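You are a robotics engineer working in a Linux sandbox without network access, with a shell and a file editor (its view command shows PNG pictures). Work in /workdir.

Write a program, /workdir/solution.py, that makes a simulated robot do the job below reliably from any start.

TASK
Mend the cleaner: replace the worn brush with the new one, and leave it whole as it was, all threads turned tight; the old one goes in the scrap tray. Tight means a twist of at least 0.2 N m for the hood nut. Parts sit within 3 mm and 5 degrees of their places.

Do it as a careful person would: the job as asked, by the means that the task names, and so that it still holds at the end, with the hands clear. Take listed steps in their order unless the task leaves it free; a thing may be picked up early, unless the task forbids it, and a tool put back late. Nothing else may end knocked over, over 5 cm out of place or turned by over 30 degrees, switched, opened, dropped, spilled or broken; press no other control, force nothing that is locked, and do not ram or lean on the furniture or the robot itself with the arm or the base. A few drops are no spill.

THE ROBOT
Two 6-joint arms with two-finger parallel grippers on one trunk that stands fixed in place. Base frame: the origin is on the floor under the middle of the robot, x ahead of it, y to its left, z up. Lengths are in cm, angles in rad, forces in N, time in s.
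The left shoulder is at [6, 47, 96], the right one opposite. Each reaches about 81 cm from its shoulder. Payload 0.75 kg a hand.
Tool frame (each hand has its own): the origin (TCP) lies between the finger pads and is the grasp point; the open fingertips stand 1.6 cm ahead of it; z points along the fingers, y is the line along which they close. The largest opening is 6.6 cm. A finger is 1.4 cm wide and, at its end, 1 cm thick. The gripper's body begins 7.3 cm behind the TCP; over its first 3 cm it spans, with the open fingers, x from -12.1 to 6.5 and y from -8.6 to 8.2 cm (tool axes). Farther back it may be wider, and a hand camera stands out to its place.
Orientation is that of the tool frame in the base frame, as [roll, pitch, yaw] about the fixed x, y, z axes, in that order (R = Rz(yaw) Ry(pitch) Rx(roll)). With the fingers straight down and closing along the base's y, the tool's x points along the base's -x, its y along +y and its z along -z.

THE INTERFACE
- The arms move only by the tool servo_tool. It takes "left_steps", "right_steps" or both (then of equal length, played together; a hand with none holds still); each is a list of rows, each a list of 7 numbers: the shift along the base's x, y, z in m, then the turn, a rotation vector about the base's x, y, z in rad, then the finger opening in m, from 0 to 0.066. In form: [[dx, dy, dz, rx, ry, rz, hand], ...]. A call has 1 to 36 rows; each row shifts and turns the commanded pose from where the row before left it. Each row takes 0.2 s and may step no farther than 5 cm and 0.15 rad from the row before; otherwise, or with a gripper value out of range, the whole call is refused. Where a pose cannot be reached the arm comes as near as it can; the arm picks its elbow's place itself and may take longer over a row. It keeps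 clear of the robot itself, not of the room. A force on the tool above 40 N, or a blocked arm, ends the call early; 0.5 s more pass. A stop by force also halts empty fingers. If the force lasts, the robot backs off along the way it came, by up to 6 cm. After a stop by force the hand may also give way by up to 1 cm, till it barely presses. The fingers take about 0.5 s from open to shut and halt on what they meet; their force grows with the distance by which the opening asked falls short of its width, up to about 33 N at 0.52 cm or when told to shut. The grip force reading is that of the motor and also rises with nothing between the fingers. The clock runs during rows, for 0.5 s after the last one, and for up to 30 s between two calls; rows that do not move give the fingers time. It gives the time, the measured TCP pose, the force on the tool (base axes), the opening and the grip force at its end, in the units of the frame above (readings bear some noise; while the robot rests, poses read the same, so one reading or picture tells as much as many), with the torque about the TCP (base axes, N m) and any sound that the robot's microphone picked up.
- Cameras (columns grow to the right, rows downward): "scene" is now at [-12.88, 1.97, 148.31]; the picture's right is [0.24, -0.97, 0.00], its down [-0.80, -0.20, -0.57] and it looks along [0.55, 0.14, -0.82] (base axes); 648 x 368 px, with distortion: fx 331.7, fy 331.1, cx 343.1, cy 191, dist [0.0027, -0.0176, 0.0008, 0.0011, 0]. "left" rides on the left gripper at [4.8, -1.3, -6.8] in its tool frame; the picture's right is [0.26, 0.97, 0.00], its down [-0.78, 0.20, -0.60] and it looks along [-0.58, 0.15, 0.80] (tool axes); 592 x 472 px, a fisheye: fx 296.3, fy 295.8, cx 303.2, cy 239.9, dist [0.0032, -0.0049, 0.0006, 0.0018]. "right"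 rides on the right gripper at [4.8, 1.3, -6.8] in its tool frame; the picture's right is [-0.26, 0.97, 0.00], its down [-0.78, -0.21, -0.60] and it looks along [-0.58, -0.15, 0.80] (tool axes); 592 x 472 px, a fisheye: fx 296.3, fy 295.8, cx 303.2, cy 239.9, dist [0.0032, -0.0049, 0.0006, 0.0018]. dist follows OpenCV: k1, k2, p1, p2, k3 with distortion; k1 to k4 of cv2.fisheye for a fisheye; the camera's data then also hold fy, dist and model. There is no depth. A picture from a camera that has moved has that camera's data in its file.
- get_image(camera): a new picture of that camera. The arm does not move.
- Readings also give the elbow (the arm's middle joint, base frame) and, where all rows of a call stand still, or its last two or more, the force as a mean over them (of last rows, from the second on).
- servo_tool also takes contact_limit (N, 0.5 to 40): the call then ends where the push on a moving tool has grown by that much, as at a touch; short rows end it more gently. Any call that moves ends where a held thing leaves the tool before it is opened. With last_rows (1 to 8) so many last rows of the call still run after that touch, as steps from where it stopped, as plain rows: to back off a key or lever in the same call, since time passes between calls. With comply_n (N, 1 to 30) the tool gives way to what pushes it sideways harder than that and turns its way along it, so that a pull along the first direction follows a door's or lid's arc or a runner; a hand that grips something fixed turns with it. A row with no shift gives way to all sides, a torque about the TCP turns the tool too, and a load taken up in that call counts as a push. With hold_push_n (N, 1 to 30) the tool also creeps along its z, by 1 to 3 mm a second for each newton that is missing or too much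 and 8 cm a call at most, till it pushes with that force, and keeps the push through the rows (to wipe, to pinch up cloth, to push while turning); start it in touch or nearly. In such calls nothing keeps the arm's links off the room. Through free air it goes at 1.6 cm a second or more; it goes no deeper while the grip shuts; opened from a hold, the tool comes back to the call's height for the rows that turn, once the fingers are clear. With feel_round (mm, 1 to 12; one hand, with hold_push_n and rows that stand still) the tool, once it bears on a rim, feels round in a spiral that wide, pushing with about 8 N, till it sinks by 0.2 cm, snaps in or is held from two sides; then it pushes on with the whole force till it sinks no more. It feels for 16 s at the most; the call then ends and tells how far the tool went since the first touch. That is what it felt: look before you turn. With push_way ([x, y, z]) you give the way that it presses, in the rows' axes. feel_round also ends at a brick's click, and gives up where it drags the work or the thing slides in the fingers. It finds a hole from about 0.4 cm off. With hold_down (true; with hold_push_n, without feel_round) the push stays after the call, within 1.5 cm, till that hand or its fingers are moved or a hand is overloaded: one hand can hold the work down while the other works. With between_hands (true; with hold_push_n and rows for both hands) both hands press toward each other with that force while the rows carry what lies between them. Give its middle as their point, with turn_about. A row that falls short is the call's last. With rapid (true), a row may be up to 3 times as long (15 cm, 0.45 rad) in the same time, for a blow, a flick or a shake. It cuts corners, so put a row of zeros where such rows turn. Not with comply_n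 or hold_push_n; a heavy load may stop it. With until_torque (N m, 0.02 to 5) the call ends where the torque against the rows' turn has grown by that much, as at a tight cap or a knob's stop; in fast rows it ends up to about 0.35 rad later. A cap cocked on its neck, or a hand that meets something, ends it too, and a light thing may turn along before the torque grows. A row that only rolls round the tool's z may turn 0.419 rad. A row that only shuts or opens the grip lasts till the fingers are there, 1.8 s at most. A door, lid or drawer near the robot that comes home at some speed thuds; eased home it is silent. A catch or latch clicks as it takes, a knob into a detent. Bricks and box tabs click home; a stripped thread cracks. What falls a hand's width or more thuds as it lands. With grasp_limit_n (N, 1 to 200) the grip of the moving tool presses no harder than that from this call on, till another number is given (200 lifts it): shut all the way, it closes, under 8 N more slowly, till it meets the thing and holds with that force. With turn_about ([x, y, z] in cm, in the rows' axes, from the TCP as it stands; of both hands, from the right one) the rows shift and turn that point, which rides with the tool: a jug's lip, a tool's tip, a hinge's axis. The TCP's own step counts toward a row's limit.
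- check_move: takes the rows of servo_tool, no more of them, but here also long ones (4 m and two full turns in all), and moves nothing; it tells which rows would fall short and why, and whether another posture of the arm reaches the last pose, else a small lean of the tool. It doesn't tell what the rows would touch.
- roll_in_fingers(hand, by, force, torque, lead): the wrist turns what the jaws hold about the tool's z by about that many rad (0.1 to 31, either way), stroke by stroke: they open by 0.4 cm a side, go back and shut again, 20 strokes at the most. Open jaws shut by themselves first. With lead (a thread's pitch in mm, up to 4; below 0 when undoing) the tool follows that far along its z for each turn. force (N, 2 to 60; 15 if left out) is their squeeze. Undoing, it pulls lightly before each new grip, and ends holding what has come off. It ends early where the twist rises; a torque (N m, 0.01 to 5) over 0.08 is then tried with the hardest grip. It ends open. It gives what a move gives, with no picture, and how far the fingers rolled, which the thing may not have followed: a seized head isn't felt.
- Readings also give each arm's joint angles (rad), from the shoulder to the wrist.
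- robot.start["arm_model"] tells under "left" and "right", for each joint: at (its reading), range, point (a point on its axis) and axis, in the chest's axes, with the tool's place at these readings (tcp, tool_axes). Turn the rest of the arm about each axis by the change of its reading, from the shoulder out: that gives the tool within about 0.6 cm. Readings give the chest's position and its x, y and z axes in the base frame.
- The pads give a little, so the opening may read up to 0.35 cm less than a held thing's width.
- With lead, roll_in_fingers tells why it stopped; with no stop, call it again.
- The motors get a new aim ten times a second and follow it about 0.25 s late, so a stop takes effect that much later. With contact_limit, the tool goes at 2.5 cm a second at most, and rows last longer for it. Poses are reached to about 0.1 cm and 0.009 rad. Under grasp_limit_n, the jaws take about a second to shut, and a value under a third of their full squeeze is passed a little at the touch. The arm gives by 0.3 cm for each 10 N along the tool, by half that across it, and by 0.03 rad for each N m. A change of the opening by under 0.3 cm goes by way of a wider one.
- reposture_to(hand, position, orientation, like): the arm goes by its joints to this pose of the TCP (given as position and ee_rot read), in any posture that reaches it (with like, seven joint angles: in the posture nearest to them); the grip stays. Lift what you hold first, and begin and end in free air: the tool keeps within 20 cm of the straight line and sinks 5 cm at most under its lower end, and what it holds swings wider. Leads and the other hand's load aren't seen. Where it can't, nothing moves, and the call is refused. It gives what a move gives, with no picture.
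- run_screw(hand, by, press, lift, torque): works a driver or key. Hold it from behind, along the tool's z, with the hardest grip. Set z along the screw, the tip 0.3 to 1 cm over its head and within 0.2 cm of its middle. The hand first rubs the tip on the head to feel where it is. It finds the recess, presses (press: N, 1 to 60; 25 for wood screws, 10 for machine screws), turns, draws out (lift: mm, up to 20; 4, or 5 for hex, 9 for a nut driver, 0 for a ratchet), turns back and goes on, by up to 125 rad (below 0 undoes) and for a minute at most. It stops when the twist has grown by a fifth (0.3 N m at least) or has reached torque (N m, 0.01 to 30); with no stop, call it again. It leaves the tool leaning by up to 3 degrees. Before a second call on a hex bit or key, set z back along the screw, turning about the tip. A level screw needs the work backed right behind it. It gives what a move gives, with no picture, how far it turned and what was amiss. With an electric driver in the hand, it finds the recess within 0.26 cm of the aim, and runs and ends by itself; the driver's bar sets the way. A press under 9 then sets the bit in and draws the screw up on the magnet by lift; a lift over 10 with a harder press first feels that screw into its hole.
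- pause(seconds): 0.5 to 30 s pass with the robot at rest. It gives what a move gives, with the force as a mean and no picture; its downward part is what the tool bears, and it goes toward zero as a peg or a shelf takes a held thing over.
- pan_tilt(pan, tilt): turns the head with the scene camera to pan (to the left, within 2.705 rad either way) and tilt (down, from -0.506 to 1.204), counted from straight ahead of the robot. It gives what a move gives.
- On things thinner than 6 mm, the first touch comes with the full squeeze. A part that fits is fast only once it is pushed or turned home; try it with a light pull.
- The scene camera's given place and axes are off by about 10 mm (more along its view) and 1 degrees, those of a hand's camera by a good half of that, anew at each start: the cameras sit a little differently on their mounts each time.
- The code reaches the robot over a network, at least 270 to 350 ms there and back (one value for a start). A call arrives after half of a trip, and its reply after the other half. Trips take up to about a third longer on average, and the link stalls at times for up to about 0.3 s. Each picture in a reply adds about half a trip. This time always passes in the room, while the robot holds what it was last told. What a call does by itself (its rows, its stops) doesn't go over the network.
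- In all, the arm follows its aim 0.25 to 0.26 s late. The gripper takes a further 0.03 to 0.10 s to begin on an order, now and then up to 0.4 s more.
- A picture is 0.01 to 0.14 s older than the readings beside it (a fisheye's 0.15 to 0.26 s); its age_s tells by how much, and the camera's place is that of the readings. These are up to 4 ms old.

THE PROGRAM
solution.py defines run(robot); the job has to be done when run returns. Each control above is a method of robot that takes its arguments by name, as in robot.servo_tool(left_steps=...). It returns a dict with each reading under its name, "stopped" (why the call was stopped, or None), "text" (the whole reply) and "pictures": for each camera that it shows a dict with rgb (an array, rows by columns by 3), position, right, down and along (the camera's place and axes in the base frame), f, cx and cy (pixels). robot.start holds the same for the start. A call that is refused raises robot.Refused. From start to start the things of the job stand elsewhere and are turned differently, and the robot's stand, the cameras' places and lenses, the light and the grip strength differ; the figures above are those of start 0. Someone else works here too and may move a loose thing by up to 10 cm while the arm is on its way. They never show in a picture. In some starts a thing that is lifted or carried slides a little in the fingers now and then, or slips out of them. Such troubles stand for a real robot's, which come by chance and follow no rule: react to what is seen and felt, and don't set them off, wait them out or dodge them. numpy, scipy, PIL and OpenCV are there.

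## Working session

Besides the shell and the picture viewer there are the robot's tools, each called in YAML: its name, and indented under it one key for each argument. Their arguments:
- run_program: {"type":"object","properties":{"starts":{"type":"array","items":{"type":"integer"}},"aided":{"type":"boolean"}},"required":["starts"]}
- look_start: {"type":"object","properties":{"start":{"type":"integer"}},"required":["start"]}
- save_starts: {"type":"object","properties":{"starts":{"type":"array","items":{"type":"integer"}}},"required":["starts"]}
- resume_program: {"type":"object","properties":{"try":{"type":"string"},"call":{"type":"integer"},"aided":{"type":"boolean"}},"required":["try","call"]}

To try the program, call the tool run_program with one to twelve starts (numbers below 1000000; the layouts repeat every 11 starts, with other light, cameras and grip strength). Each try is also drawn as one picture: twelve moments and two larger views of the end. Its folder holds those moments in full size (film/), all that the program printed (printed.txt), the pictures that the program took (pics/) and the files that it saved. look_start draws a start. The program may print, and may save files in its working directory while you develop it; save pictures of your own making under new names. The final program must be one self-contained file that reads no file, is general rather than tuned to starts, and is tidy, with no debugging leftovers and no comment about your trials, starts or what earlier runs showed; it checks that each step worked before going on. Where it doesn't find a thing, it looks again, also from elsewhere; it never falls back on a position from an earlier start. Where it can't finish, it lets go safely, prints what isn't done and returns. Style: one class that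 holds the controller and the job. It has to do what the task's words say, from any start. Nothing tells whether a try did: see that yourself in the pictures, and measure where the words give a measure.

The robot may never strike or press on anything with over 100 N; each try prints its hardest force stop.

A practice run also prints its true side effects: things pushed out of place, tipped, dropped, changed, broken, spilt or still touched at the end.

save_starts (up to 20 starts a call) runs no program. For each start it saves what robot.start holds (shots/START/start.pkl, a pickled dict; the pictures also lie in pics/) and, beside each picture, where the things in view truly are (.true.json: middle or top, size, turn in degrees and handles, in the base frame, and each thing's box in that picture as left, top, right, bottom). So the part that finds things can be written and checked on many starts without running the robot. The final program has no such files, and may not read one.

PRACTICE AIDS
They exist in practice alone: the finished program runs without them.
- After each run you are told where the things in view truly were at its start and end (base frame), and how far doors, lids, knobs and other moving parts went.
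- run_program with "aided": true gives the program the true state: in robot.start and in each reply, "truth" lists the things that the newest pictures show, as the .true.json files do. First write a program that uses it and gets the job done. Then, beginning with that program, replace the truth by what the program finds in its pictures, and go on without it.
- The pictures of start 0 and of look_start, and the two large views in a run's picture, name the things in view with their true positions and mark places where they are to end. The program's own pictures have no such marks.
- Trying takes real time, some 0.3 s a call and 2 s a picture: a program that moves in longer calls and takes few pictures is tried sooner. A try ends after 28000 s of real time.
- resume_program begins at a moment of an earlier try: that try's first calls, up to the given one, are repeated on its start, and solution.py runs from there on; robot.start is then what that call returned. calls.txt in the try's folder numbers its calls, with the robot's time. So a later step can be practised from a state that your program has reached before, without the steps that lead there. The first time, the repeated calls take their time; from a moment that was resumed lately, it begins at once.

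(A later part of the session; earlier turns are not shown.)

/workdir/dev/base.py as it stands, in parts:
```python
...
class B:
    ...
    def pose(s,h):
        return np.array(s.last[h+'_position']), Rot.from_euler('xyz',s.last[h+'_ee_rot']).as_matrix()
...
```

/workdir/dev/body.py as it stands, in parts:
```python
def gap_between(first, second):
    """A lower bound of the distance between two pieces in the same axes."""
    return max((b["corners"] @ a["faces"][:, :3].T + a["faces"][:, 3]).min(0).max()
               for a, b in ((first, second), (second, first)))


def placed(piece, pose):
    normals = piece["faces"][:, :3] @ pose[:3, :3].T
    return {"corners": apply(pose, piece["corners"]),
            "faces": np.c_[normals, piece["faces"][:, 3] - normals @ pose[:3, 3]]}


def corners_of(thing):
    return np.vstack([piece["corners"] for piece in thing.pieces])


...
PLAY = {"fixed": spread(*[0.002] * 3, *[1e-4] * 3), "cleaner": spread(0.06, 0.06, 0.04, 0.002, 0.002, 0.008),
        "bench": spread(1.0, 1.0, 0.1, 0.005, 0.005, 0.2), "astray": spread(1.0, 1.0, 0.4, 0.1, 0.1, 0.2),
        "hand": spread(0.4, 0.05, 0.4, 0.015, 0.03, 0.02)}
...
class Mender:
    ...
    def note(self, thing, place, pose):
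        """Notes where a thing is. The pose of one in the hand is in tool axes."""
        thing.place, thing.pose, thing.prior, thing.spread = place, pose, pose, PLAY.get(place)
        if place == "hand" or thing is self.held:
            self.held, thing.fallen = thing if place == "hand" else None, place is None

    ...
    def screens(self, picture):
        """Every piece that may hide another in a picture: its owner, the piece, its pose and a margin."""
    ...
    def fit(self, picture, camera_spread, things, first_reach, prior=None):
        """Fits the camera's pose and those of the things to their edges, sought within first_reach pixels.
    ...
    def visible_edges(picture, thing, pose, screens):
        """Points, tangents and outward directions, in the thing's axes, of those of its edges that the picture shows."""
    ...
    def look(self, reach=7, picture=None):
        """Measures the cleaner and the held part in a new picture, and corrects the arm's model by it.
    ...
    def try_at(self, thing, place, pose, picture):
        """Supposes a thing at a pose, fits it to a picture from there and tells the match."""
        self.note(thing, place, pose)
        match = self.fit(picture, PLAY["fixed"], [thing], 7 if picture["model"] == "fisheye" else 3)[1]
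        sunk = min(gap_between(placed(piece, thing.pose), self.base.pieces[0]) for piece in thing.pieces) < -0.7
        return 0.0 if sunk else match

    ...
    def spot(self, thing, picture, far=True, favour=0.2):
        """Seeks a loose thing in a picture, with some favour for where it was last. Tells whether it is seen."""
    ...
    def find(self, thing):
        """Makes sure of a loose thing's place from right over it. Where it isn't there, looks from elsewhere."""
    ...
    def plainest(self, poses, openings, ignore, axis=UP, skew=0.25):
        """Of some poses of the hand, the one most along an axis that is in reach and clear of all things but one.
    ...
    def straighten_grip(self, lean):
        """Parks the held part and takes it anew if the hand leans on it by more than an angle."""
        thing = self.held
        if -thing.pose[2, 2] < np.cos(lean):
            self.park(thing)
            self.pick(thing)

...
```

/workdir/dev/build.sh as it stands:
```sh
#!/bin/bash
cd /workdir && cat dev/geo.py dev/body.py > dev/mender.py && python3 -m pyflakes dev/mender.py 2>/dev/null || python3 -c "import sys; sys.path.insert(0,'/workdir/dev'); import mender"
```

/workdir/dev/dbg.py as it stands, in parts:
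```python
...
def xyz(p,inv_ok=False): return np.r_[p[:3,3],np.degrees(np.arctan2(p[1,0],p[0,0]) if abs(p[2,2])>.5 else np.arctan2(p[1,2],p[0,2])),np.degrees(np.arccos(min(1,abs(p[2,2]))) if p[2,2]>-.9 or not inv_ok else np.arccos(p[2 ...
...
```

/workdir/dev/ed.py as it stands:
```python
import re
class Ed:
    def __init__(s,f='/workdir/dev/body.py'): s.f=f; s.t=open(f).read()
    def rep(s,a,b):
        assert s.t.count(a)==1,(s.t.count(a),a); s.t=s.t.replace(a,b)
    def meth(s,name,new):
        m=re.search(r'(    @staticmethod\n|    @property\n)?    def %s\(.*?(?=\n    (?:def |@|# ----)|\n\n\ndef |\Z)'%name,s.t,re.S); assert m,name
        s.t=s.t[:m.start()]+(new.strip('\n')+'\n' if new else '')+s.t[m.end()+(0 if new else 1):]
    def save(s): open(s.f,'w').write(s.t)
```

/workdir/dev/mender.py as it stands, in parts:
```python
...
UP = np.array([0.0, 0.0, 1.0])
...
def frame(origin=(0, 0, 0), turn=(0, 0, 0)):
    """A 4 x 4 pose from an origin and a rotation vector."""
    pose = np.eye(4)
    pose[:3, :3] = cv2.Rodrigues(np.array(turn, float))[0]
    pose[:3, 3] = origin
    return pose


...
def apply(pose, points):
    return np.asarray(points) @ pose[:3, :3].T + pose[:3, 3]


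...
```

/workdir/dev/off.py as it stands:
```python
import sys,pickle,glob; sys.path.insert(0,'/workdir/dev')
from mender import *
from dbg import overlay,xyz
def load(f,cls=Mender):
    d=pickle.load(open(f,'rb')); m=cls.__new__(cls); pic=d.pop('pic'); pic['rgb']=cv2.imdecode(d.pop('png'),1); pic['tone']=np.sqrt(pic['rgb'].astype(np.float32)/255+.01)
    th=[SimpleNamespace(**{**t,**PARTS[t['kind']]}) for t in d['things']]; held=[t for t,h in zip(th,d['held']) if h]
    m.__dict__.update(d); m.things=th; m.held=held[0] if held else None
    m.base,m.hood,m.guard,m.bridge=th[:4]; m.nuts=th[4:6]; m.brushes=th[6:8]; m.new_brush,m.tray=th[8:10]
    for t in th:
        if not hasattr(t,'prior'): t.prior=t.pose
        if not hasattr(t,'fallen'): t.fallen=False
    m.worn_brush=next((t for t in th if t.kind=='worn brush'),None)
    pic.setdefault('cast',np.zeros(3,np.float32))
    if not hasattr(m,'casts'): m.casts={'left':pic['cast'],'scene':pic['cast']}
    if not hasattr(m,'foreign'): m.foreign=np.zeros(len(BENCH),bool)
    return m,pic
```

```bash
cd /workdir; for r in 150 155; do n=$(grep -m1 "MISHAP" runs/040_start$r/log.txt | cut -c2-5); echo "== $r $n"; dev/sl 040_start$r $((n-8)) $((n+7)) 170 | grep -vE "search|TRUE (hood|brush hood|splash|scrap)"; done; n=$(grep -m1 "MISHAP the hand has no" runs/040_start150/log.txt | cut -c2-5); dev/sl 040_start150 $((n-4)) $((n+1)) 170 | grep -vE "search|TRUE (hood|brush hood|splash|scrap)"
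```

```text
== 150   49
[41 110.8] TRUE new brush [(0.07, 9.97, 1.5, -46.0, 90)]
[41 115.6] push 15 [-0.54 10.54 21.78 44.36 43.88] err [-0.02 0.06 -0.07] F [4.7 -1.3 -1.6] gap 4.44
[41 115.6] > pick brush
[41 115.6] > find brush
[42 115.6] look m=0.89 hand [-0.63 10.67 21.77 44.91 43.72] corr [-0.07 0.07 0.06] 0.4deg
[42 115.6] spot tray True bench m=0.87 [-13.7 5.09 0.01 0.3 0.08]
[42 115.6] spot brush False None m=0.00 [-2.15 8.98 1.78 43.96 89.68]
[42 115.6] > scene_view
[43 125.3] move 21 [19.92 9.12 21.99 -179.8 7.06] err [-0.09 -0.01 0.05] F [-14.5 2. -5.1] gap 4.44
[44 125.3] fitc m=0.85 [-57.56 40.48 73.37]
[44 125.3] spot tray True bench m=0.86 [-13.46 5.26 -0.01 -0.07 0.13]
[44 125.3] try brush bench m=0.70 [-1.27 10.3 -0. 11.96 0.01]
[44 125.3] try brush astray m=0.72 [-1.36 10.34 -0.06 12.01 2.41]
[44 125.3] try brush astray m=0.93 [-1.27 8.37 1.43 49.6 84.76]
[44 125.3] spot brush True astray m=0.93 [-1.27 8.37 1.43 49.6 84.76]
[45 130.4] move 9 [-0.31 9.49 16.2 -180. 0. ] err [-0.07 -0.03 -0.08] F [10. -6.4 1.1] gap 4.44
[46 130.4] look m=0.85 hand [-0.39 9.48 16.14 -179.69 0.36] corr [-0.02 0.02 0.01] 0.1deg
[46 130.4] try brush astray m=0.81 [-1.45 8.43 1.21 44.68 88.37]
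[46 130.4] try brush astray m=0.81 [-1.45 8.43 1.18 44.63 88.18]
[46 130.4] try brush astray m=0.82 [-1.39 8.46 1.02 44.85 86.22]
[46 130.4] spot brush True astray m=0.82 [-1.39 8.46 1.02 44.85 86.22]
[47 141.7] move 23 [0.18 10.02 22.33 44.76 46.12] err [0.1 0.05 0.15] F [-0.5 -1.1 -0.8] gap 4.44
[48 145.2] move 9 [0.18 10.02 5.02 44.76 46.12] err [-0.07 0.05 -0.01] F [-6.7 1.3 -0.3] gap 4.44
[49 145.2] look m=0.82 hand [0.05 10.03 4.96 44.92 45.87] corr [-0.05 -0.03 -0.05] 0.1deg
[49 145.2] spot brush False astray m=0.00 [-1.39 8.46 1.02 44.85 86.22]
[49 145.2] MISHAP the brush has moved
[51 153.6] fingers 4.45 () 4.44 0.1 [0.07 9.95 5.04 44.75 45.98]
[52 158.1] push 14 [0.07 9.95 22.29 44.75 45.98] err [-0. -0.03 0. ] F [3.1 -1.4 -1.4] gap 4.44
[52 158.1] > pick brush
[52 158.1] > find brush
[53 164.2] move 22 [-0.34 9.5 16.2 -180. 0. ] err [-0.11 0.03 0.1 ] F [-1.1 -0.1 -1.1] gap 4.44
[54 164.2] look m=0.86 hand [-0.42 9.57 16.31 -179.88 0.22] corr [0.03 0.04 0. ] 0.1deg
[54 164.2] try brush astray m=0.75 [-1.43 8.44 1.01 44.51 86.94]
[54 164.2] try brush astray m=0.75 [-1.43 8.44 1.01 44.51 86.95]
[54 164.2] try brush astray m=0.72 [-1.47 8.42 1.21 44.43 88.23]
[54 164.2] spot brush True astray m=0.75 [-1.43 8.44 1.01 44.51 86.94]
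[55 175.6] move 23 [0.15 10. 22.51 44.43 46.83] err [0.14 -0.16 0.03] F [4.4 -1.6 -1.6] gap 4.44
[56 179.5] move 10 [0.15 10. 4.96 44.43 46.83] err [-0.1 0.13 0. ] F [1.3 0.1 -1.1] gap 4.44
== 155   58
[50 130.9] TRUE new brush [(16.97, 14.0, 1.5, -38.0, 90)]
[50 135.6] push 15 [17.58 13.41 22.13 52.11 45.31] err [-0.04 0.03 -0.14] F [0.5 0.3 -2.6] gap 4.45
[50 135.6] > pick brush
[50 135.6] > find brush
[51 135.6] look m=0.87 hand [17.58 13.5 22.02 51.87 45.25] corr [0.04 0.06 0.03] 0.2deg
[51 135.6] spot tray True bench m=0.81 [-18.54 6.81 -0.11 0.04 0.24]
[51 135.6] spot brush False None m=0.00 [16.24 11.71 2. 51.47 89.85]
[51 135.6] > scene_view
[52 146.0] move 22 [20. 9. 22. 180. 0.] err [-0. -0.13 -0.03] F [1.5 0. -0.4] gap 4.45
[53 146.0] fitc m=0.80 [-52.16 38.7 76.62]
[53 146.0] spot tray True bench m=0.92 [-18.03 6.99 -0.15 0.11 0.3 ]
[53 146.0] try brush bench m=0.75 [15.68 14.07 -0. 93.09 0.02]
[53 146.0] try brush astray m=0.75 [15.72 14.2 -0.01 93.12 2.95]
[53 146.0] try brush astray m=0.64 [19.48 12.8 1.52 163.65 86.9 ]
[53 146.0] try brush astray m=0.89 [15.83 12.06 1.49 51.66 88.71]
[53 146.0] spot brush True astray m=0.89 [15.83 12.06 1.49 51.66 88.71]
[54 151.1] move 8 [16.75 13.23 16.2 -180. 0. ] err [-0.03 0.13 -0.22] F [10.9 -1.4 0. ] gap 4.45
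[55 151.1] look m=0.50 hand [16.72 13.36 15.98 -179.85 0.21] corr [0. 0. 0.] 0.0deg
[55 151.1] try brush astray m=0.91 [15.71 12.24 1.34 52.18 89.9 ]
[55 151.1] spot brush True astray m=0.91 [15.71 12.24 1.34 52.18 89.9 ]
[56 158.6] move 23 [17.1 14.03 23.33 52.18 49.99] err [0.2 -0.13 0.31] F [-2.3 -1. -1.5] gap 4.45
[57 162.3] move 10 [17.1 14.03 5.07 52.18 49.99] err [-0.13 0.01 0.06] F [2.6 0. -0.9] gap 4.45
[58 162.3] look m=0.83 hand [16.92 14.03 5.02 51.95 50.13] corr [-0.05 -0.01 -0.1 ] 0.2deg
[58 162.3] try brush astray m=0.67 [17.44 14.49 1.48 -127.03 89.27]
[58 162.3] spot brush True astray m=0.67 [17.44 14.49 1.48 -127.03 89.27]
[58 162.3] MISHAP the brush has moved
[60 171.9] fingers 4.45 () 4.45 0.0 [16.91 14.07 4.96 52.09 50.05]
[61 176.7] push 15 [16.91 14.07 23.35 52.09 50.05] err [-0.14 0.11 -0.04] F [0.2 -0.8 -2.2] gap 4.45
[61 176.7] > pick brush
[61 176.7] > find brush
[62 183.0] move 23 [16.54 13.3 16.2 -180. 0. ] err [0.01 0.08 0.04] F [-2.2 0.7 -0.7] gap 4.45
[63 183.0] look m=0.50 hand [16.55 13.39 16.24 -179.91 0.11] corr [0. 0. 0.] 0.0deg
[63 183.0] try brush astray m=0.72 [17.55 14.63 1.11 -129. 88.17]
[63 183.0] try brush astray m=0.73 [17.57 14.7 1.14 -127.94 85.07]
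[63 183.0] try brush astray m=0.61 [16.42 13.46 0.15 -127.14 1.96]
[63 183.0] try brush astray m=0.73 [17.56 14.71 1.16 -127.94 85.06]
[63 183.0] try brush astray m=0.87 [15.63 12.28 1.16 51.9 89.98]
[63 183.0] spot brush True astray m=0.87 [15.63 12.28 1.16 51.9 89.98]
[64 187.6] move 3 [16.54 13.45 16.2 180. 0. ] err [0. -0.05 -0. ] F [8.4 -3.3 0. ] gap 4.45
[65 187.6] look m=0.50 hand [16.55 13.4 16.2 -179.91 0.1 ] corr [0. 0. 0.] 0.0deg
[65 187.6] try brush astray m=0.75 [15.84 12.29 0.76 52.79 85.36]
[65 187.6] try brush astray m=0.86 [15.68 12.21 1.24 52.08 89.97]
[65 187.6] spot brush True astray m=0.86 [15.68 12.21 1.24 52.08 89.97]
[99 354.9] fingers 4.45 () 4.47 0.0 [22.79 9.61 7.17 102.97 44.64]
[100 359.1] push 12 [22.79 9.61 21.96 102.97 44.64] err [-0.18 -0.17 -0.05] F [-1.1 0. -1.4] gap 4.47
[100 359.1] > pick brush
[100 359.1] > find brush
[101 359.1] look m=0.73 hand [22.63 9.42 21.93 102.76 44.96] corr [0.02 -0.02 0.02] 0.1deg
[101 359.1] try tray bench m=0.50 [-13.46 5.26 -0.01 -0.07 0.13]
[101 359.1] spot tray True bench m=0.50 [-13.46 5.26 -0.01 -0.07 0.13]
[101 359.1] try brush astray m=0.67 [4.84 -0.4 5.81 -19.08 82.73]
[101 359.1] spot brush True astray m=0.67 [4.84 -0.4 5.81 -19.08 82.73]
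[102 368.3] move 20 [6.17 -0.68 16.18 -179.73 10.39] err [-0.18 -0.1 0.34] F [-11.9 6.2 -2.5] gap 4.47
[103 368.3] TRUE worn brush [(-1.7, -0.0, 6.7, 0.0, 0)]
[103 368.3] look m=0.82 hand [6.02 -0.8 16.4 -179.8 10.62] corr [0.03 -0.03 -0.12] 0.1deg
[103 368.3] try brush astray m=0.73 [5.61 0.38 5.88 -46.06 88.92]
[103 368.3] spot brush True astray m=0.73 [5.61 0.38 5.88 -46.06 88.92]
[103 368.3] > make_room brush
[103 368.3] > drag brush
[103 368.3] MISHAP the hand has no room at the brush
```

```bash
cd /workdir; cat dev/mont.py | head -20; python3 dev/mont.py /tmp/m.jpg 2 0.8 0 runs/040_start150/ov/0049.jpg runs/040_start155/ov/0058.jpg runs/040_start150/ov/0101.jpg runs/040_start150/ov/0103.jpg; dev/sl 040_start150 96 99 170; dev/sl 040_start150 104 130 150 | grep -E "spot|MISH|TRUE new"
```

```text
import sys
from PIL import Image, ImageDraw
# mont.py out cols scale rot files...
out,cols,sc,rot=sys.argv[1],int(sys.argv[2]),float(sys.argv[3]),int(sys.argv[4])
ims=[]
for f in sys.argv[5:]:
    crop=None
    if ':' in f: f,c=f.split(':'); crop=tuple(map(int,c.split(',')))
    import glob; f=sorted(glob.glob(f))[0]
    im=Image.open(f).convert('RGB')
    if crop: im=im.crop(crop)
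    im=im.resize((int(im.width*sc),int(im.height*sc)),Image.LANCZOS).rotate(rot,expand=True)
    ImageDraw.Draw(im).text((3,3),f.split('/')[-1],fill=(255,255,0))
    ims.append(im)
W=max(i.width for i in ims);H=max(i.height for i in ims)
m=Image.new('RGB',(W*cols,H*((len(ims)+cols-1)//cols)))
for k,i in enumerate(ims): m.paste(i,((k%cols)*W,(k//cols)*H))
m.save(out)
[96 350.4] move 8 [22.85 9.62 10.22 103.1 44.56] err [0.04 0.21 -0.28] F [-4.6 0.4 -2.4] gap 2.88
[97 350.4] look m=0.54 hand [22.9 9.83 9.95 103.19 44.31] corr [0.01 -0.01 0.01] 0.0deg held m=0.68 [-0.99 0.01 1.96] [40.71 -0.02] at [23.38 7.81 9.24 103.08 89.59]
[98 353.9] move 4 [22.85 9.62 7.22 103.1 44.56] err [-0.06 0.01 -0.06] F [-3.3 -0.4 -0.2] gap 2.88
[98 353.9] RELEASE brush [23.27 7.61 6.46 103.04 89.85]
[99 354.9] fingers 4.45 () 4.47 0.0 [22.79 9.61 7.17 102.97 44.64]
[107 377.4] spot brush True astray m=0.73 [5.33 0.24 5.88 -44.66 88.87]
[107 377.4] MISHAP the hand has no room at the brush
[111 387.2] spot brush True astray m=0.73 [5.57 0.37 5.88 -46.56 88.91]
[111 387.2] MISHAP the hand has no room at the brush
[115 396.4] spot brush True astray m=0.69 [6.14 0.74 5.89 -57.36 88.89]
[115 396.4] MISHAP the hand has no room at the brush
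[119 405.4] spot brush True astray m=0.73 [22.83 8.13 1.53 89.74 84.98]
[122 415.8] spot brush True astray m=0.85 [23.25 7.61 1.53 102.69 85.91]
[125 428.1] spot brush True astray m=0.73 [23.26 7.49 1.35 102.65 89.19]
[128 438.0] TRUE new brush [(22.77, 9.9, 1.4, 13.0, 90)]
```

View /tmp/m.jpg

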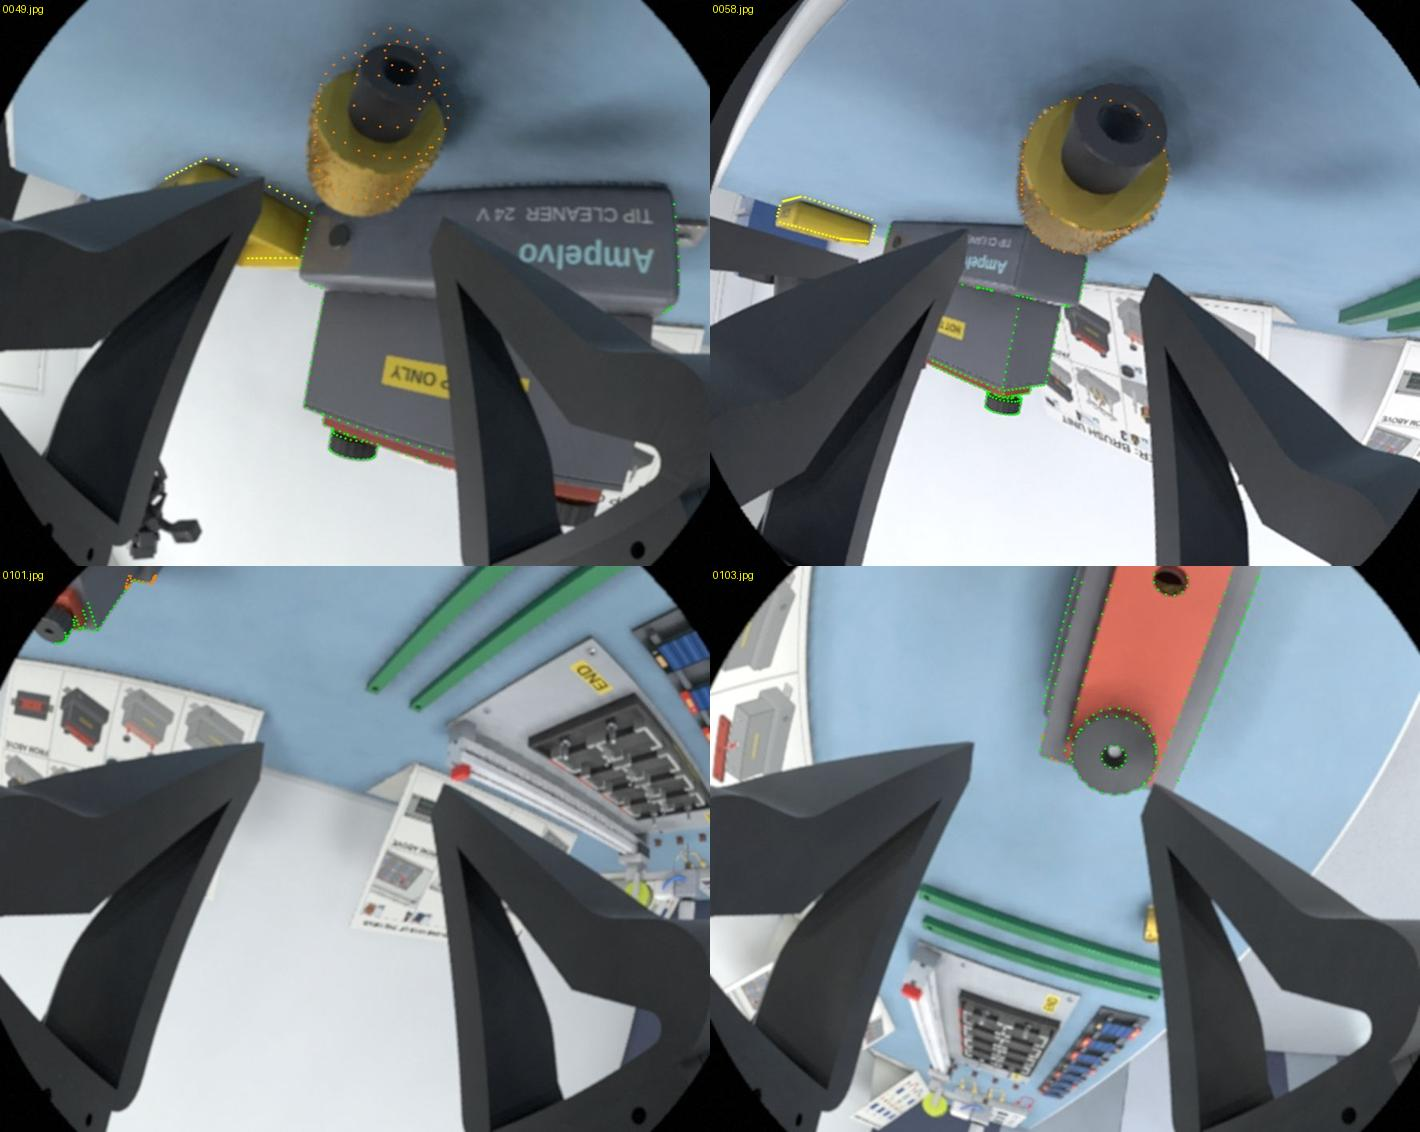

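```bash
cd /workdir; cat > /tmp/e4.py <<'EOF'
import sys,re; sys.path.insert(0,'/workdir/dev')
from ed import Ed
e=Ed()
e.meth('try_at','''    def try_at(self, thing, place, pose, picture):
        """Supposes a thing at a pose, fits it to a picture from there and tells the match.

        A fit that sinks into the bench is drawn back towards the camera; one on few edges is no proof.
        """
        self.note(thing, place, pose)
        ray = picture["pose"][:3, 3] - pose[:3, 3]
        reach = np.clip(0.6 * picture["f"] / norm(ray), 3, 14 if place == "astray" else 7)
        match = self.fit(picture, PLAY["fixed"], [thing], reach)[1]
        if place == "astray":
            depth = max(0, -0.15 - apply(thing.pose, corners_of(thing))[:, 2].min())
            thing.pose = frame(ray * depth / max(ray[2], 1)) @ thing.pose
        if min(gap_between(placed(piece, thing.pose), self.base.pieces[0]) for piece in thing.pieces) < -0.7:
            return 0.0
        shown = len(self.visible_edges(picture, thing, thing.pose, self.screens(picture))[0])
        return match if shown > 15 else min(match, 0.5)
''')
e.rep("self.plainest(grips, openings, thing, UP if thing is self.worn_brush else pose[:3, 2])","self.plainest(grips, openings, thing, pose[:3, 2])")
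e.rep('''        self.find(self.tray)
''','''        self.straighten_grip(0.6)
        self.find(self.tray)
''')
e.save()
EOF
python3 /tmp/e4.py && dev/build.sh; cat > /tmp/t2.py <<'EOF'
import os; os.environ['OMP_NUM_THREADS']='1'
import sys; sys.path.insert(0,'/workdir/dev')
from off import *
np.set_printoptions(precision=2,suppress=True,linewidth=200)
for r,cs in (('040_start150',(46,49)),('040_start155',(55,58)),('040_start150',(101,)),('040_start150',(103,))):
    prev=None
    for i,c in enumerate(cs):
        m,pic=load(f'/workdir/runs/{r}/ov/{c:04d}.pkl'); t=m.new_brush
        if prev is not None: m.note(t,'astray',prev)
        ok=m.spot(t,m.look(picture=pic),favour=.2 if i else .03); prev=t.pose
        print(r,c,ok,t.place,xyz(t.pose),'%.2f'%t.match)
EOF
python3 /tmp/t2.py
```

```text
040_start150 46 True astray [-1.47  8.43  1.35 44.68 88.31] 0.81
040_start150 49 True astray [-1.58  8.29  1.56 44.49 89.29] 0.68
040_start155 55 True astray [15.72 12.24  1.35 52.5  89.78] 0.91
040_start155 58 True astray [15.62 12.15  1.5  52.1  89.82] 0.69
040_start150 101 False None [ 23.27   7.59   6.47 102.87  89.92] 0.00
040_start150 103 True astray [  4.89  -0.42   5.81 -19.08  82.78] 0.50
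```

```bash
cd /workdir; echo '{"truth":1}' > dev/cfg.json; cp dev/body.py dev/body_v6.py
```

```text
(no output)
```

run_program:
  starts: [163,164,165,166,167,168,169,170,171,172,173,174]
  aided: true

```text
start 163: the program ran to its end; ended at 1288 s after 587 calls; force stops 0; side effects: none; picture: runs/041_start163/film.png
truly, at the start (base frame, cm): new brush middle [59.3, 38.0, 76.3], turned -85.0 degrees; brush hood middle [52.0, 18.8, 81.3], turned -135.0 degrees; splash guard middle [52.0, 18.8, 84.8], turned -135.0 degrees; hood nut middle [55.9, 22.7, 85.9], turned -135.0 degrees; hood nut middle [48.0, 14.8, 85.9], turned -135.0 degrees; scrap top [34.3, 11.0, 74.4], turned -135.0 degrees; scrap tray middle [34.3, 11.0, 75.2], turned -135.0 degrees
truly, at the end (base frame, cm): bearing bridge middle [52.0, 18.7, 83.7], turned -135.0 degrees; brush hood middle [52.1, 18.8, 81.3], turned -135.0 degrees; splash guard middle [52.0, 18.8, 84.8], turned -135.0 degrees; hood nut middle [55.9, 22.7, 85.9], turned -47.0 degrees; hood nut middle [48.0, 14.8, 85.9], turned -41.0 degrees; worn brush middle [34.5, 10.7, 76.7], turned -135.0 degrees; scrap top [34.3, 11.0, 74.4], turned -135.0 degrees
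The cleaner is mended.
calls 587 t 1287.6 real 1422 cpu 93

start 164: the program ran to its end; ended at 1469 s after 652 calls; force stops 0; side effects: none; picture: runs/041_start164/film.png
truly, at the start (base frame, cm): new brush middle [56.3, 38.2, 76.3], turned 62.0 degrees; brush hood middle [55.5, 15.2, 81.3], turned -135.0 degrees; splash guard middle [55.5, 15.2, 84.8], turned -135.0 degrees; hood nut middle [59.5, 19.2, 85.9], turned -135.0 degrees; hood nut middle [51.5, 11.2, 85.9], turned -135.0 degrees; scrap top [44.3, 6.0, 74.6], turned -162.0 degrees; scrap tray middle [44.3, 6.0, 75.5], turned -162.0 degrees; leaflet middle [74.1, -4.8, 87.3], turned -144.0 degrees
truly, at the end (base frame, cm): new brush middle [54.3, 14.0, 80.7], turned 66.0 degrees; bearing bridge middle [55.6, 15.2, 83.7], turned -135.0 degrees; brush hood middle [55.6, 15.2, 81.3], turned -135.0 degrees; splash guard middle [55.6, 15.2, 84.8], turned -135.0 degrees; hood nut middle [59.5, 19.2, 85.9], turned 40.0 degrees; hood nut middle [51.5, 11.2, 85.9], turned -46.0 degrees; worn brush middle [44.4, 5.8, 76.9], turned -155.0 degrees; scrap top [44.3, 6.0, 74.6], turned -162.0 degrees
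The cleaner is mended.
calls 652 t 1468.8 real 1543 cpu 105

start 165: the program ran to its end; ended at 1439 s after 647 calls; force stops 1, the hardest at 40 N; side effects: none; picture: runs/041_start165/film.png
truly, at the start (base frame, cm): new brush middle [52.4, 38.8, 76.3], turned 24.0 degrees; brush hood middle [52.0, 18.7, 81.3], turned -135.0 degrees; splash guard middle [52.0, 18.7, 84.8], turned -135.0 degrees; hood nut middle [55.9, 22.7, 85.9], turned -135.0 degrees; hood nut middle [48.0, 14.8, 85.9], turned -135.0 degrees; scrap top [34.3, 11.0, 74.4], turned -135.0 degrees; scrap tray middle [34.3, 11.0, 75.2], turned -135.0 degrees
truly, at the end (base frame, cm): bearing bridge middle [52.0, 18.7, 83.7], turned -135.0 degrees; brush hood middle [52.1, 18.7, 81.3], turned -135.0 degrees; splash guard middle [52.0, 18.7, 84.8], turned -135.0 degrees; hood nut middle [55.9, 22.7, 85.9], turned -42.0 degrees; hood nut middle [48.0, 14.8, 85.9], turned -49.0 degrees; worn brush middle [34.5, 10.6, 76.7], turned -135.0 degrees; scrap top [34.3, 10.9, 74.4], turned -135.0 degrees
mishap the brush left the fingers
The cleaner is mended.
calls 647 t 1438.7 real 1518 cpu 109

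start 166: the program ran to its end; ended at 1464 s after 654 calls; force stops 0; side effects: none; picture: runs/041_start166/film.png
truly, at the start (base frame, cm): new brush middle [42.3, 15.6, 76.3], turned 53.0 degrees; brush hood middle [52.0, 11.7, 81.3], turned -135.0 degrees; splash guard middle [52.0, 11.7, 84.8], turned -135.0 degrees; hood nut middle [55.9, 15.6, 85.9], turned -135.0 degrees; hood nut middle [48.0, 7.7, 85.9], turned -135.0 degrees; scrap top [34.3, 3.9, 74.4], turned -135.0 degrees; scrap tray middle [34.3, 3.9, 75.2], turned -135.0 degrees
truly, at the end (base frame, cm): new brush middle [50.8, 10.5, 80.7], turned 54.0 degrees; bearing bridge middle [52.0, 11.6, 83.7], turned -135.0 degrees; brush hood middle [52.1, 11.6, 81.3], turned -135.0 degrees; splash guard middle [52.1, 11.6, 84.8], turned -135.0 degrees; hood nut middle [55.9, 15.6, 85.9], turned -28.0 degrees; hood nut middle [48.0, 7.7, 85.9], turned -53.0 degrees; worn brush middle [34.7, 3.6, 76.7], turned -135.0 degrees; scrap top [34.3, 3.9, 74.4], turned -135.0 degrees; scrap tray middle [34.3, 3.9, 75.2], turned -135.0 degrees
mishap the nut has moved
The cleaner is mended.
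calls 654 t 1463.9 real 1545 cpu 108

start 167: the program ran to its end; ended at 894 s after 319 calls; force stops 0; side effects: none; picture: runs/041_start167/film.png
truly, at the start (base frame, cm): new brush middle [65.5, 11.0, 76.3], turned -133.0 degrees; brush hood middle [52.0, 11.7, 81.3], turned -135.0 degrees; splash guard middle [52.0, 11.7, 84.8], turned -135.0 degrees; hood nut middle [55.9, 15.6, 85.9], turned -135.0 degrees; hood nut middle [48.0, 7.7, 85.9], turned -135.0 degrees; scrap top [42.9, -0.5, 74.6], turned 5.0 degrees; scrap tray middle [42.9, -0.5, 75.5], turned 5.0 degrees
truly, at the end (base frame, cm): fitted brush middle [53.2, 12.9, 80.7], turned -135.0 degrees; new brush middle [74.6, 12.2, 76.3], turned -153.0 degrees; bearing bridge middle [57.8, 30.0, 74.4], turned -135.0 degrees; brush hood middle [45.1, 18.7, 77.0], turned -135.0 degrees; splash guard middle [33.8, 6.0, 74.4], turned -134.0 degrees; hood nut middle [60.0, 25.1, 74.7], turned -72.0 degrees; hood nut middle [50.0, 29.3, 74.7], turned -75.0 degrees; worn brush middle [43.6, -0.9, 76.9], turned -85.0 degrees; scrap top [42.9, -0.5, 74.6], turned 5.0 degrees; scrap tray middle [42.9, -0.5, 75.5], turned 5.0 degrees
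mishap the brush has moved
mishap the hand has no room at the brush
mishap the hand has no room at the brush
mishap the hand has no room at the brush
Stopped: the hand has no room at the brush. Not done: fit the brush; fit the bridge; fit the hood; fit the guard; screw a nut on tight; screw a nut on tight; check the cleaner.
calls 319 t 893.4 real 1636 cpu 649

start 168: the program ran to its end; ended at 1070 s after 346 calls; force stops 0; side effects: bu worn was dropped, not set down; picture: runs/041_start168/film.png
truly, at the start (base frame, cm): new brush middle [48.3, 27.8, 76.3], turned -99.0 degrees; brush hood middle [52.0, 18.7, 81.3], turned -135.0 degrees; splash guard middle [52.0, 18.7, 84.8], turned -135.0 degrees; hood nut middle [55.9, 22.7, 85.9], turned -135.0 degrees; hood nut middle [48.0, 14.8, 85.9], turned -135.0 degrees; scrap top [41.5, 9.4, 74.8], turned 154.0 degrees; scrap tray middle [41.5, 9.3, 75.6], turned 154.0 degrees
truly, at the end (base frame, cm): fitted brush middle [53.2, 20.0, 80.7], turned -135.0 degrees; new brush middle [48.3, 27.8, 76.3], turned -99.0 degrees; bearing bridge middle [60.6, 35.6, 74.4], turned -135.0 degrees; brush hood middle [39.1, 21.7, 77.0], turned -134.0 degrees; splash guard middle [54.2, 37.7, 74.4], turned -135.0 degrees; hood nut middle [31.5, 13.7, 74.7], turned -86.0 degrees; hood nut middle [43.7, 32.6, 74.7], turned -73.0 degrees; worn brush middle [45.1, 22.2, 76.3], turned -178.0 degrees; scrap top [41.5, 9.4, 74.8], turned 154.0 degrees
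mishap the worn brush left the fingers
mishap the worn brush wasn't found
mishap the worn brush wasn't found
mishap the worn brush wasn't found
Stopped: the worn brush wasn't found. Not done: put the worn brush in the tray; fit the brush; fit the bridge; fit the hood; fit the guard; screw a nut on tight; screw a nut on tight; check the cleaner.
calls 346 t 1070.0 real 1361 cpu 326

start 169: the program ran to its end; ended at 1454 s after 644 calls; force stops 0; side effects: none; picture: runs/041_start169/film.png
truly, at the start (base frame, cm): new brush middle [41.1, 14.0, 76.3], turned 1.0 degrees; brush hood middle [52.0, 11.7, 81.3], turned -135.0 degrees; splash guard middle [52.0, 11.7, 84.8], turned -135.0 degrees; hood nut middle [55.9, 15.6, 85.9], turned -135.0 degrees; hood nut middle [48.0, 7.7, 85.9], turned -135.0 degrees; scrap top [34.3, 3.9, 74.4], turned -135.0 degrees; scrap tray middle [34.3, 3.9, 75.2], turned -135.0 degrees
truly, at the end (base frame, cm): bearing bridge middle [52.0, 11.7, 83.7], turned -135.0 degrees; brush hood middle [51.9, 11.5, 81.3], turned -135.0 degrees; splash guard middle [52.0, 11.6, 84.8], turned -135.0 degrees; hood nut middle [55.9, 15.6, 85.9], turned -30.0 degrees; hood nut middle [48.0, 7.7, 85.9], turned -41.0 degrees; worn brush middle [34.5, 3.6, 76.7], turned -134.0 degrees; scrap top [34.3, 3.9, 74.4], turned -135.0 degrees; scrap tray middle [34.3, 3.9, 75.2], turned -135.0 degrees
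mishap the hood has moved
The cleaner is mended.
calls 644 t 1454.1 real 1514 cpu 119

start 170: the program ran to its end; ended at 1426 s after 632 calls; force stops 2, the hardest at 41 N; side effects: none; picture: runs/041_start170/film.png
truly, at the start (base frame, cm): new brush middle [54.9, 27.6, 76.3], turned 62.0 degrees; brush hood middle [52.0, 11.7, 81.3], turned -135.0 degrees; splash guard middle [52.0, 11.7, 84.8], turned -135.0 degrees; hood nut middle [55.9, 15.6, 85.9], turned -135.0 degrees; hood nut middle [48.0, 7.7, 85.9], turned -135.0 degrees; scrap top [34.3, 3.9, 74.4], turned -135.0 degrees; scrap tray middle [34.3, 3.9, 75.2], turned -135.0 degrees
truly, at the end (base frame, cm): new brush middle [50.8, 10.5, 80.7], turned 66.0 degrees; bearing bridge middle [52.0, 11.7, 83.7], turned -135.0 degrees; brush hood middle [52.0, 11.7, 81.3], turned -135.0 degrees; splash guard middle [52.0, 11.7, 84.8], turned -135.0 degrees; hood nut middle [55.9, 15.6, 85.9], turned 31.0 degrees; hood nut middle [48.0, 7.7, 85.9], turned -41.0 degrees; worn brush middle [34.5, 3.7, 76.7], turned -158.0 degrees; scrap top [34.3, 3.9, 74.4], turned -135.0 degrees; scrap tray middle [34.3, 3.9, 75.2], turned -135.0 degrees
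mishap stopped in row 12 (left hand): the force on the tool passed its limit at 41 N (the readings are from after the stop); the commanded pose is now the measured one
mishap stopped in row 11 (left hand): the force on the tool passed its limit at 40 N (the readings are from after the stop); the commanded pose is now the measured one
The cleaner is mended.
calls 632 t 1425.5 real 1605 cpu 127

start 171: the program ran to its end; ended at 1362 s after 607 calls; force stops 0; side effects: none; picture: runs/041_start171/film.png
truly, at the start (base frame, cm): new brush middle [53.6, 38.5, 76.3], turned 60.0 degrees; brush hood middle [48.4, 22.3, 81.3], turned -135.0 degrees; splash guard middle [48.4, 22.3, 84.8], turned -135.0 degrees; hood nut middle [52.4, 26.2, 85.9], turned -135.0 degrees; hood nut middle [44.5, 18.3, 85.9], turned -135.0 degrees; scrap top [30.8, 14.5, 74.4], turned -135.0 degrees; scrap tray middle [30.8, 14.5, 75.2], turned -135.0 degrees; leaflet middle [64.3, 4.1, 87.3], turned -125.0 degrees
truly, at the end (base frame, cm): bearing bridge middle [48.5, 22.3, 83.7], turned -135.0 degrees; brush hood middle [48.6, 22.3, 81.3], turned -135.0 degrees; splash guard middle [48.5, 22.2, 84.8], turned -135.0 degrees; hood nut middle [52.4, 26.2, 85.9], turned -29.0 degrees; hood nut middle [44.5, 18.3, 85.9], turned -44.0 degrees; worn brush middle [31.0, 14.5, 76.7], turned -135.0 degrees; scrap top [30.8, 14.5, 74.4], turned -135.0 degrees
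mishap the hood left the fingers
The cleaner is mended.
calls 607 t 1362.1 real 1475 cpu 117

start 172: the program ran to its end; ended at 1480 s after 667 calls; force stops 0; side effects: none; picture: runs/041_start172/film.png
truly, at the start (base frame, cm): new brush middle [50.5, 28.9, 76.3], turned 52.0 degrees; brush hood middle [55.5, 15.2, 81.3], turned -135.0 degrees; splash guard middle [55.5, 15.2, 84.8], turned -135.0 degrees; hood nut middle [59.5, 19.2, 85.9], turned -135.0 degrees; hood nut middle [51.5, 11.3, 85.9], turned -135.0 degrees; scrap top [42.2, 9.4, 74.6], turned -134.0 degrees; scrap tray middle [42.2, 9.5, 75.5], turned -134.0 degrees
truly, at the end (base frame, cm): bearing bridge middle [55.5, 15.2, 83.7], turned -135.0 degrees; brush hood middle [55.6, 15.2, 81.3], turned -135.0 degrees; splash guard middle [55.5, 15.1, 84.8], turned -135.0 degrees; hood nut middle [59.5, 19.2, 85.9], turned 22.0 degrees; hood nut middle [51.5, 11.3, 85.9], turned 16.0 degrees; worn brush middle [42.9, 9.6, 76.9], turned -135.0 degrees; scrap top [42.2, 9.4, 74.6], turned -134.0 degrees
The cleaner is mended.
calls 667 t 1479.8 real 1581 cpu 109

start 173: the program ran to its end; ended at 1472 s after 654 calls; force stops 0; side effects: none; picture: runs/041_start173/film.png
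truly, at the start (base frame, cm): new brush middle [38.0, 9.5, 76.3], turned -131.0 degrees; brush hood middle [52.0, 11.7, 81.3], turned -135.0 degrees; splash guard middle [52.0, 11.7, 84.8], turned -135.0 degrees; hood nut middle [55.9, 15.6, 85.9], turned -135.0 degrees; hood nut middle [48.0, 7.7, 85.9], turned -135.0 degrees; scrap top [52.9, -0.6, 74.4], turned 110.0 degrees; scrap tray middle [52.9, -0.6, 75.2], turned 110.0 degrees
truly, at the end (base frame, cm): bearing bridge middle [52.0, 11.6, 83.7], turned -135.0 degrees; brush hood middle [52.0, 11.6, 81.3], turned -135.0 degrees; splash guard middle [52.0, 11.6, 84.8], turned -135.0 degrees; hood nut middle [55.9, 15.6, 85.9], turned 41.0 degrees; hood nut middle [48.0, 7.7, 85.9], turned -33.0 degrees; worn brush middle [53.1, -0.8, 76.7], turned -66.0 degrees; scrap top [52.9, -0.6, 74.4], turned 110.0 degrees
The cleaner is mended.
calls 654 t 1472.1 real 1567 cpu 101

start 174: the program ran to its end; ended at 1422 s after 639 calls; force stops 0; side effects: none; picture: runs/041_start174/film.png
truly, at the start (base frame, cm): new brush middle [59.3, 38.0, 76.3], turned -85.0 degrees; brush hood middle [52.0, 18.7, 81.3], turned -135.0 degrees; splash guard middle [52.0, 18.7, 84.8], turned -135.0 degrees; hood nut middle [55.9, 22.7, 85.9], turned -135.0 degrees; hood nut middle [48.0, 14.8, 85.9], turned -135.0 degrees; scrap top [34.3, 11.0, 74.4], turned -135.0 degrees; scrap tray middle [34.3, 11.0, 75.2], turned -135.0 degrees
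truly, at the end (base frame, cm): bearing bridge middle [52.1, 18.7, 83.7], turned -135.0 degrees; brush hood middle [52.0, 18.7, 81.3], turned -135.0 degrees; splash guard middle [52.1, 18.7, 84.8], turned -135.0 degrees; hood nut middle [55.9, 22.7, 85.9], turned -5.0 degrees; hood nut middle [48.0, 14.8, 85.9], turned -38.0 degrees; worn brush middle [34.6, 10.9, 76.7], turned -135.0 degrees; scrap top [34.3, 11.0, 74.4], turned -135.0 degrees
mishap the nut has moved
The cleaner is mended.
calls 639 t 1421.4 real 1541 cpu 101
```

```bash
cd /workdir; n=$(grep -m1 "MISHAP" runs/041_start168/log.txt | cut -c2-5); dev/sl 041_start168 $((n-3)) $((n+26)) 150 | grep -vE "search|TRUE (hood|brush hood|splash|scrap|bear|fitt|new)| move | push " | head -70
```

```text
[241 565.6] TRUE worn brush [(-1.77, 0.07, 6.7, 0.0, 0)]
[241 567.8] fingers 0 (10,) 1.51 8.9 [-1.37 0.1 9.45 179.94 0.1 ]
[242 567.8] !! servo_tool stopped in row 13 (left hand): the held thing left the tool; the commanded pose is now the measured one []
[242 571.5] MISHAP the worn brush left the fingers
[244 574.0] fingers 1.62 () 1.59 0.0 [-1.43 0.09 19.81 179.76 0.32]
[244 574.0] > pick worn brush
[245 575.3] fingers 3.1 () 3.11 0.0 [-1.43 0.09 19.81 179.76 0.32]
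[245 575.3] > find worn brush
[246 575.3] look m=0.92 hand [-1.42 0.15 19.83 179.8 0.35] corr [0.01 0.06 0.02] 0.1deg
[246 575.3] spot hood True bench m=0.98 [-6.91 11.27 -0.06 0.94 0.19]
[246 575.3] spot guard True bench m=0.87 [14.96 11.77 0.12 0.45 0.09]
[246 575.3] spot bridge True bench m=0.94 [18.05 5.8 0.09 0.11 0.13]
[246 575.3] spot nut True bench m=0.95 [3.97 15.71 0.01 0. 0.04]
[246 575.3] try nut bench m=0.50 [-18. 10.91 0.04 -0. 0.05]
[246 575.3] spot nut True bench m=0.50 [-18. 10.91 0.04 -0. 0.05]
[246 575.3] spot brush True bench m=0.92 [3.85 9.08 -0.02 0.05 0.04]
[246 575.3] try tray bench m=0.26 [-13.86 0.27 0.08 18.79 0.39]
[246 575.3] spot tray True bench m=0.80 [-14.36 0.88 0.11 16.22 0.41]
[246 575.3] try worn brush astray m=0.68 [2.47 7.87 0.25 -0.3 2.82]
[246 575.3] try worn brush astray m=0.61 [1.64 7.36 1.34 32.57 89.08]
[246 575.3] spot worn brush True astray m=0.68 [2.47 7.87 0.25 -0.3 2.82]
[248 585.1] look m=0.89 hand [2.72 7.73 15.97 179.73 0.22] corr [-0.01 -0.02 0.02] 0.2deg
[248 585.1] spot worn brush True astray m=0.60 [2.4 7.93 0.19 -0.5 4.27]
[248 585.1] > scene_view
[250 593.9] fitc m=0.89 [-56.5 35.13 75.66]
[250 593.9] spot hood True bench m=0.88 [-6.65 11.04 -0.05 1.06 0.17]
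[250 593.9] spot guard True bench m=0.96 [15.04 11.86 0.12 0.05 0.03]
[250 593.9] spot bridge True bench m=0.93 [17.95 5.75 0.08 0.16 0.11]
[250 593.9] spot nut True bench m=0.84 [4.1 15.53 0.01 0. 0.05]
[250 593.9] spot nut True bench m=0.91 [-17.81 10.79 0.04 -0. 0.05]
[250 593.9] try brush bench m=0.73 [3.75 9.02 -0.03 0.06 0.04]
[250 593.9] spot brush True bench m=0.73 [3.75 9.02 -0.03 0.06 0.04]
[250 593.9] try tray bench m=0.63 [-14.02 0.55 0.08 16.71 0.35]
[250 593.9] spot tray True bench m=0.82 [-13.38 0.44 0.11 17.07 0.46]
[250 593.9] spot worn brush False None m=0.00 [2.4 7.93 0.19 -0.5 4.27]
[252 601.1] look m=0.88 hand [4.14 1.83 20.55 165.63 0.21] corr [-0.02 0.05 -0.02] 0.1deg
[252 601.1] spot hood True bench m=0.96 [-6.95 11.24 -0.07 1.12 0.15]
[252 601.1] spot guard True bench m=0.92 [15.02 11.8 0.09 0.1 0.07]
[252 601.1] spot bridge True bench m=0.96 [18.05 5.82 0.1 0.11 0.19]
[252 601.1] spot nut True bench m=0.96 [3.93 15.69 0.02 -0.01 0.05]
[252 601.1] try nut bench m=0.50 [-17.81 10.79 0.04 -0. 0.05]
[252 601.1] spot nut True bench m=0.50 [-17.81 10.79 0.04 -0. 0.05]
[252 601.1] spot brush True bench m=0.90 [3.82 9.07 -0.06 0.14 0.07]
[252 601.1] try tray bench m=0.50 [-13.38 0.44 0.11 17.07 0.46]
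[252 601.1] spot tray True bench m=0.50 [-13.38 0.44 0.11 17.07 0.46]
[252 601.1] spot worn brush False None m=0.00 [2.4 7.93 0.19 -0.5 4.27]
[254 611.0] look m=0.93 hand [-12.08 8.1 20.62 147.72 0.12] corr [-0.02 0.1 -0.06] 0.1deg
[254 611.0] spot hood True bench m=0.95 [-6.91 11.2 -0.06 1.02 0.24]
[254 611.0] try guard bench m=0.50 [15.02 11.8 0.09 0.1 0.07]
[254 611.0] spot guard True bench m=0.50 [15.02 11.8 0.09 0.1 0.07]
[254 611.0] spot bridge True bench m=0.90 [18.04 5.79 0.1 0.09 0.21]
[254 611.0] spot nut True bench m=0.89 [3.92 15.67 0.01 -0.01 0.04]
[254 611.0] spot nut True bench m=0.82 [-18.06 10.91 0.04 -0. 0.05]
[254 611.0] try brush bench m=0.50 [3.91 9.08 -0.05 0.14 0.07]
[254 611.0] spot brush True bench m=0.50 [3.91 9.08 -0.05 0.14 0.07]
[254 611.0] try tray bench m=0.48 [-13.52 0.48 0.02 14.33 0.38]
[254 611.0] spot tray True bench m=0.82 [-14.01 0.39 0.04 15.33 0.43]
[254 611.0] try worn brush astray m=0.64 [-0.5 5.73 1.34 94.02 87.3 ]
[254 611.0] try worn brush astray m=0.67 [1.26 -0.73 4.34 0.05 2.06]
[254 611.0] try worn brush astray m=0.61 [2.1 -1.62 5.58 -0.97 88.83]
[254 611.0] spot worn brush True astray m=0.67 [1.26 -0.73 4.34 0.05 2.06]
[256 621.4] look m=0.87 hand [1.3 -0.74 16.43 179.75 0.07] corr [0.06 -0.06 0.08] 0.2deg
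[256 621.4] spot worn brush False astray m=0.00 [1.26 -0.73 4.34 0.05 2.06]
[258 630.3] look m=0.50 hand [17.95 7.96 20.56 -178. 0.12] corr [0. 0. 0.] 0.0deg
[258 630.3] try hood bench m=0.50 [-6.91 11.2 -0.06 1.02 0.24]
[258 630.3] spot hood True bench m=0.50 [-6.91 11.2 -0.06 1.02 0.24]
[258 630.3] spot guard True bench m=0.95 [15.07 11.78 0.08 0.04 0.12]
[258 630.3] spot bridge True bench m=0.97 [18.09 5.76 0.15 -0.02 0.23]
[258 630.3] spot nut True bench m=0.86 [3.97 15.69 0.01 -0.01 0.04]
[258 630.3] try nut bench m=0.50 [-18.06 10.91 0.04 -0. 0.05]
```

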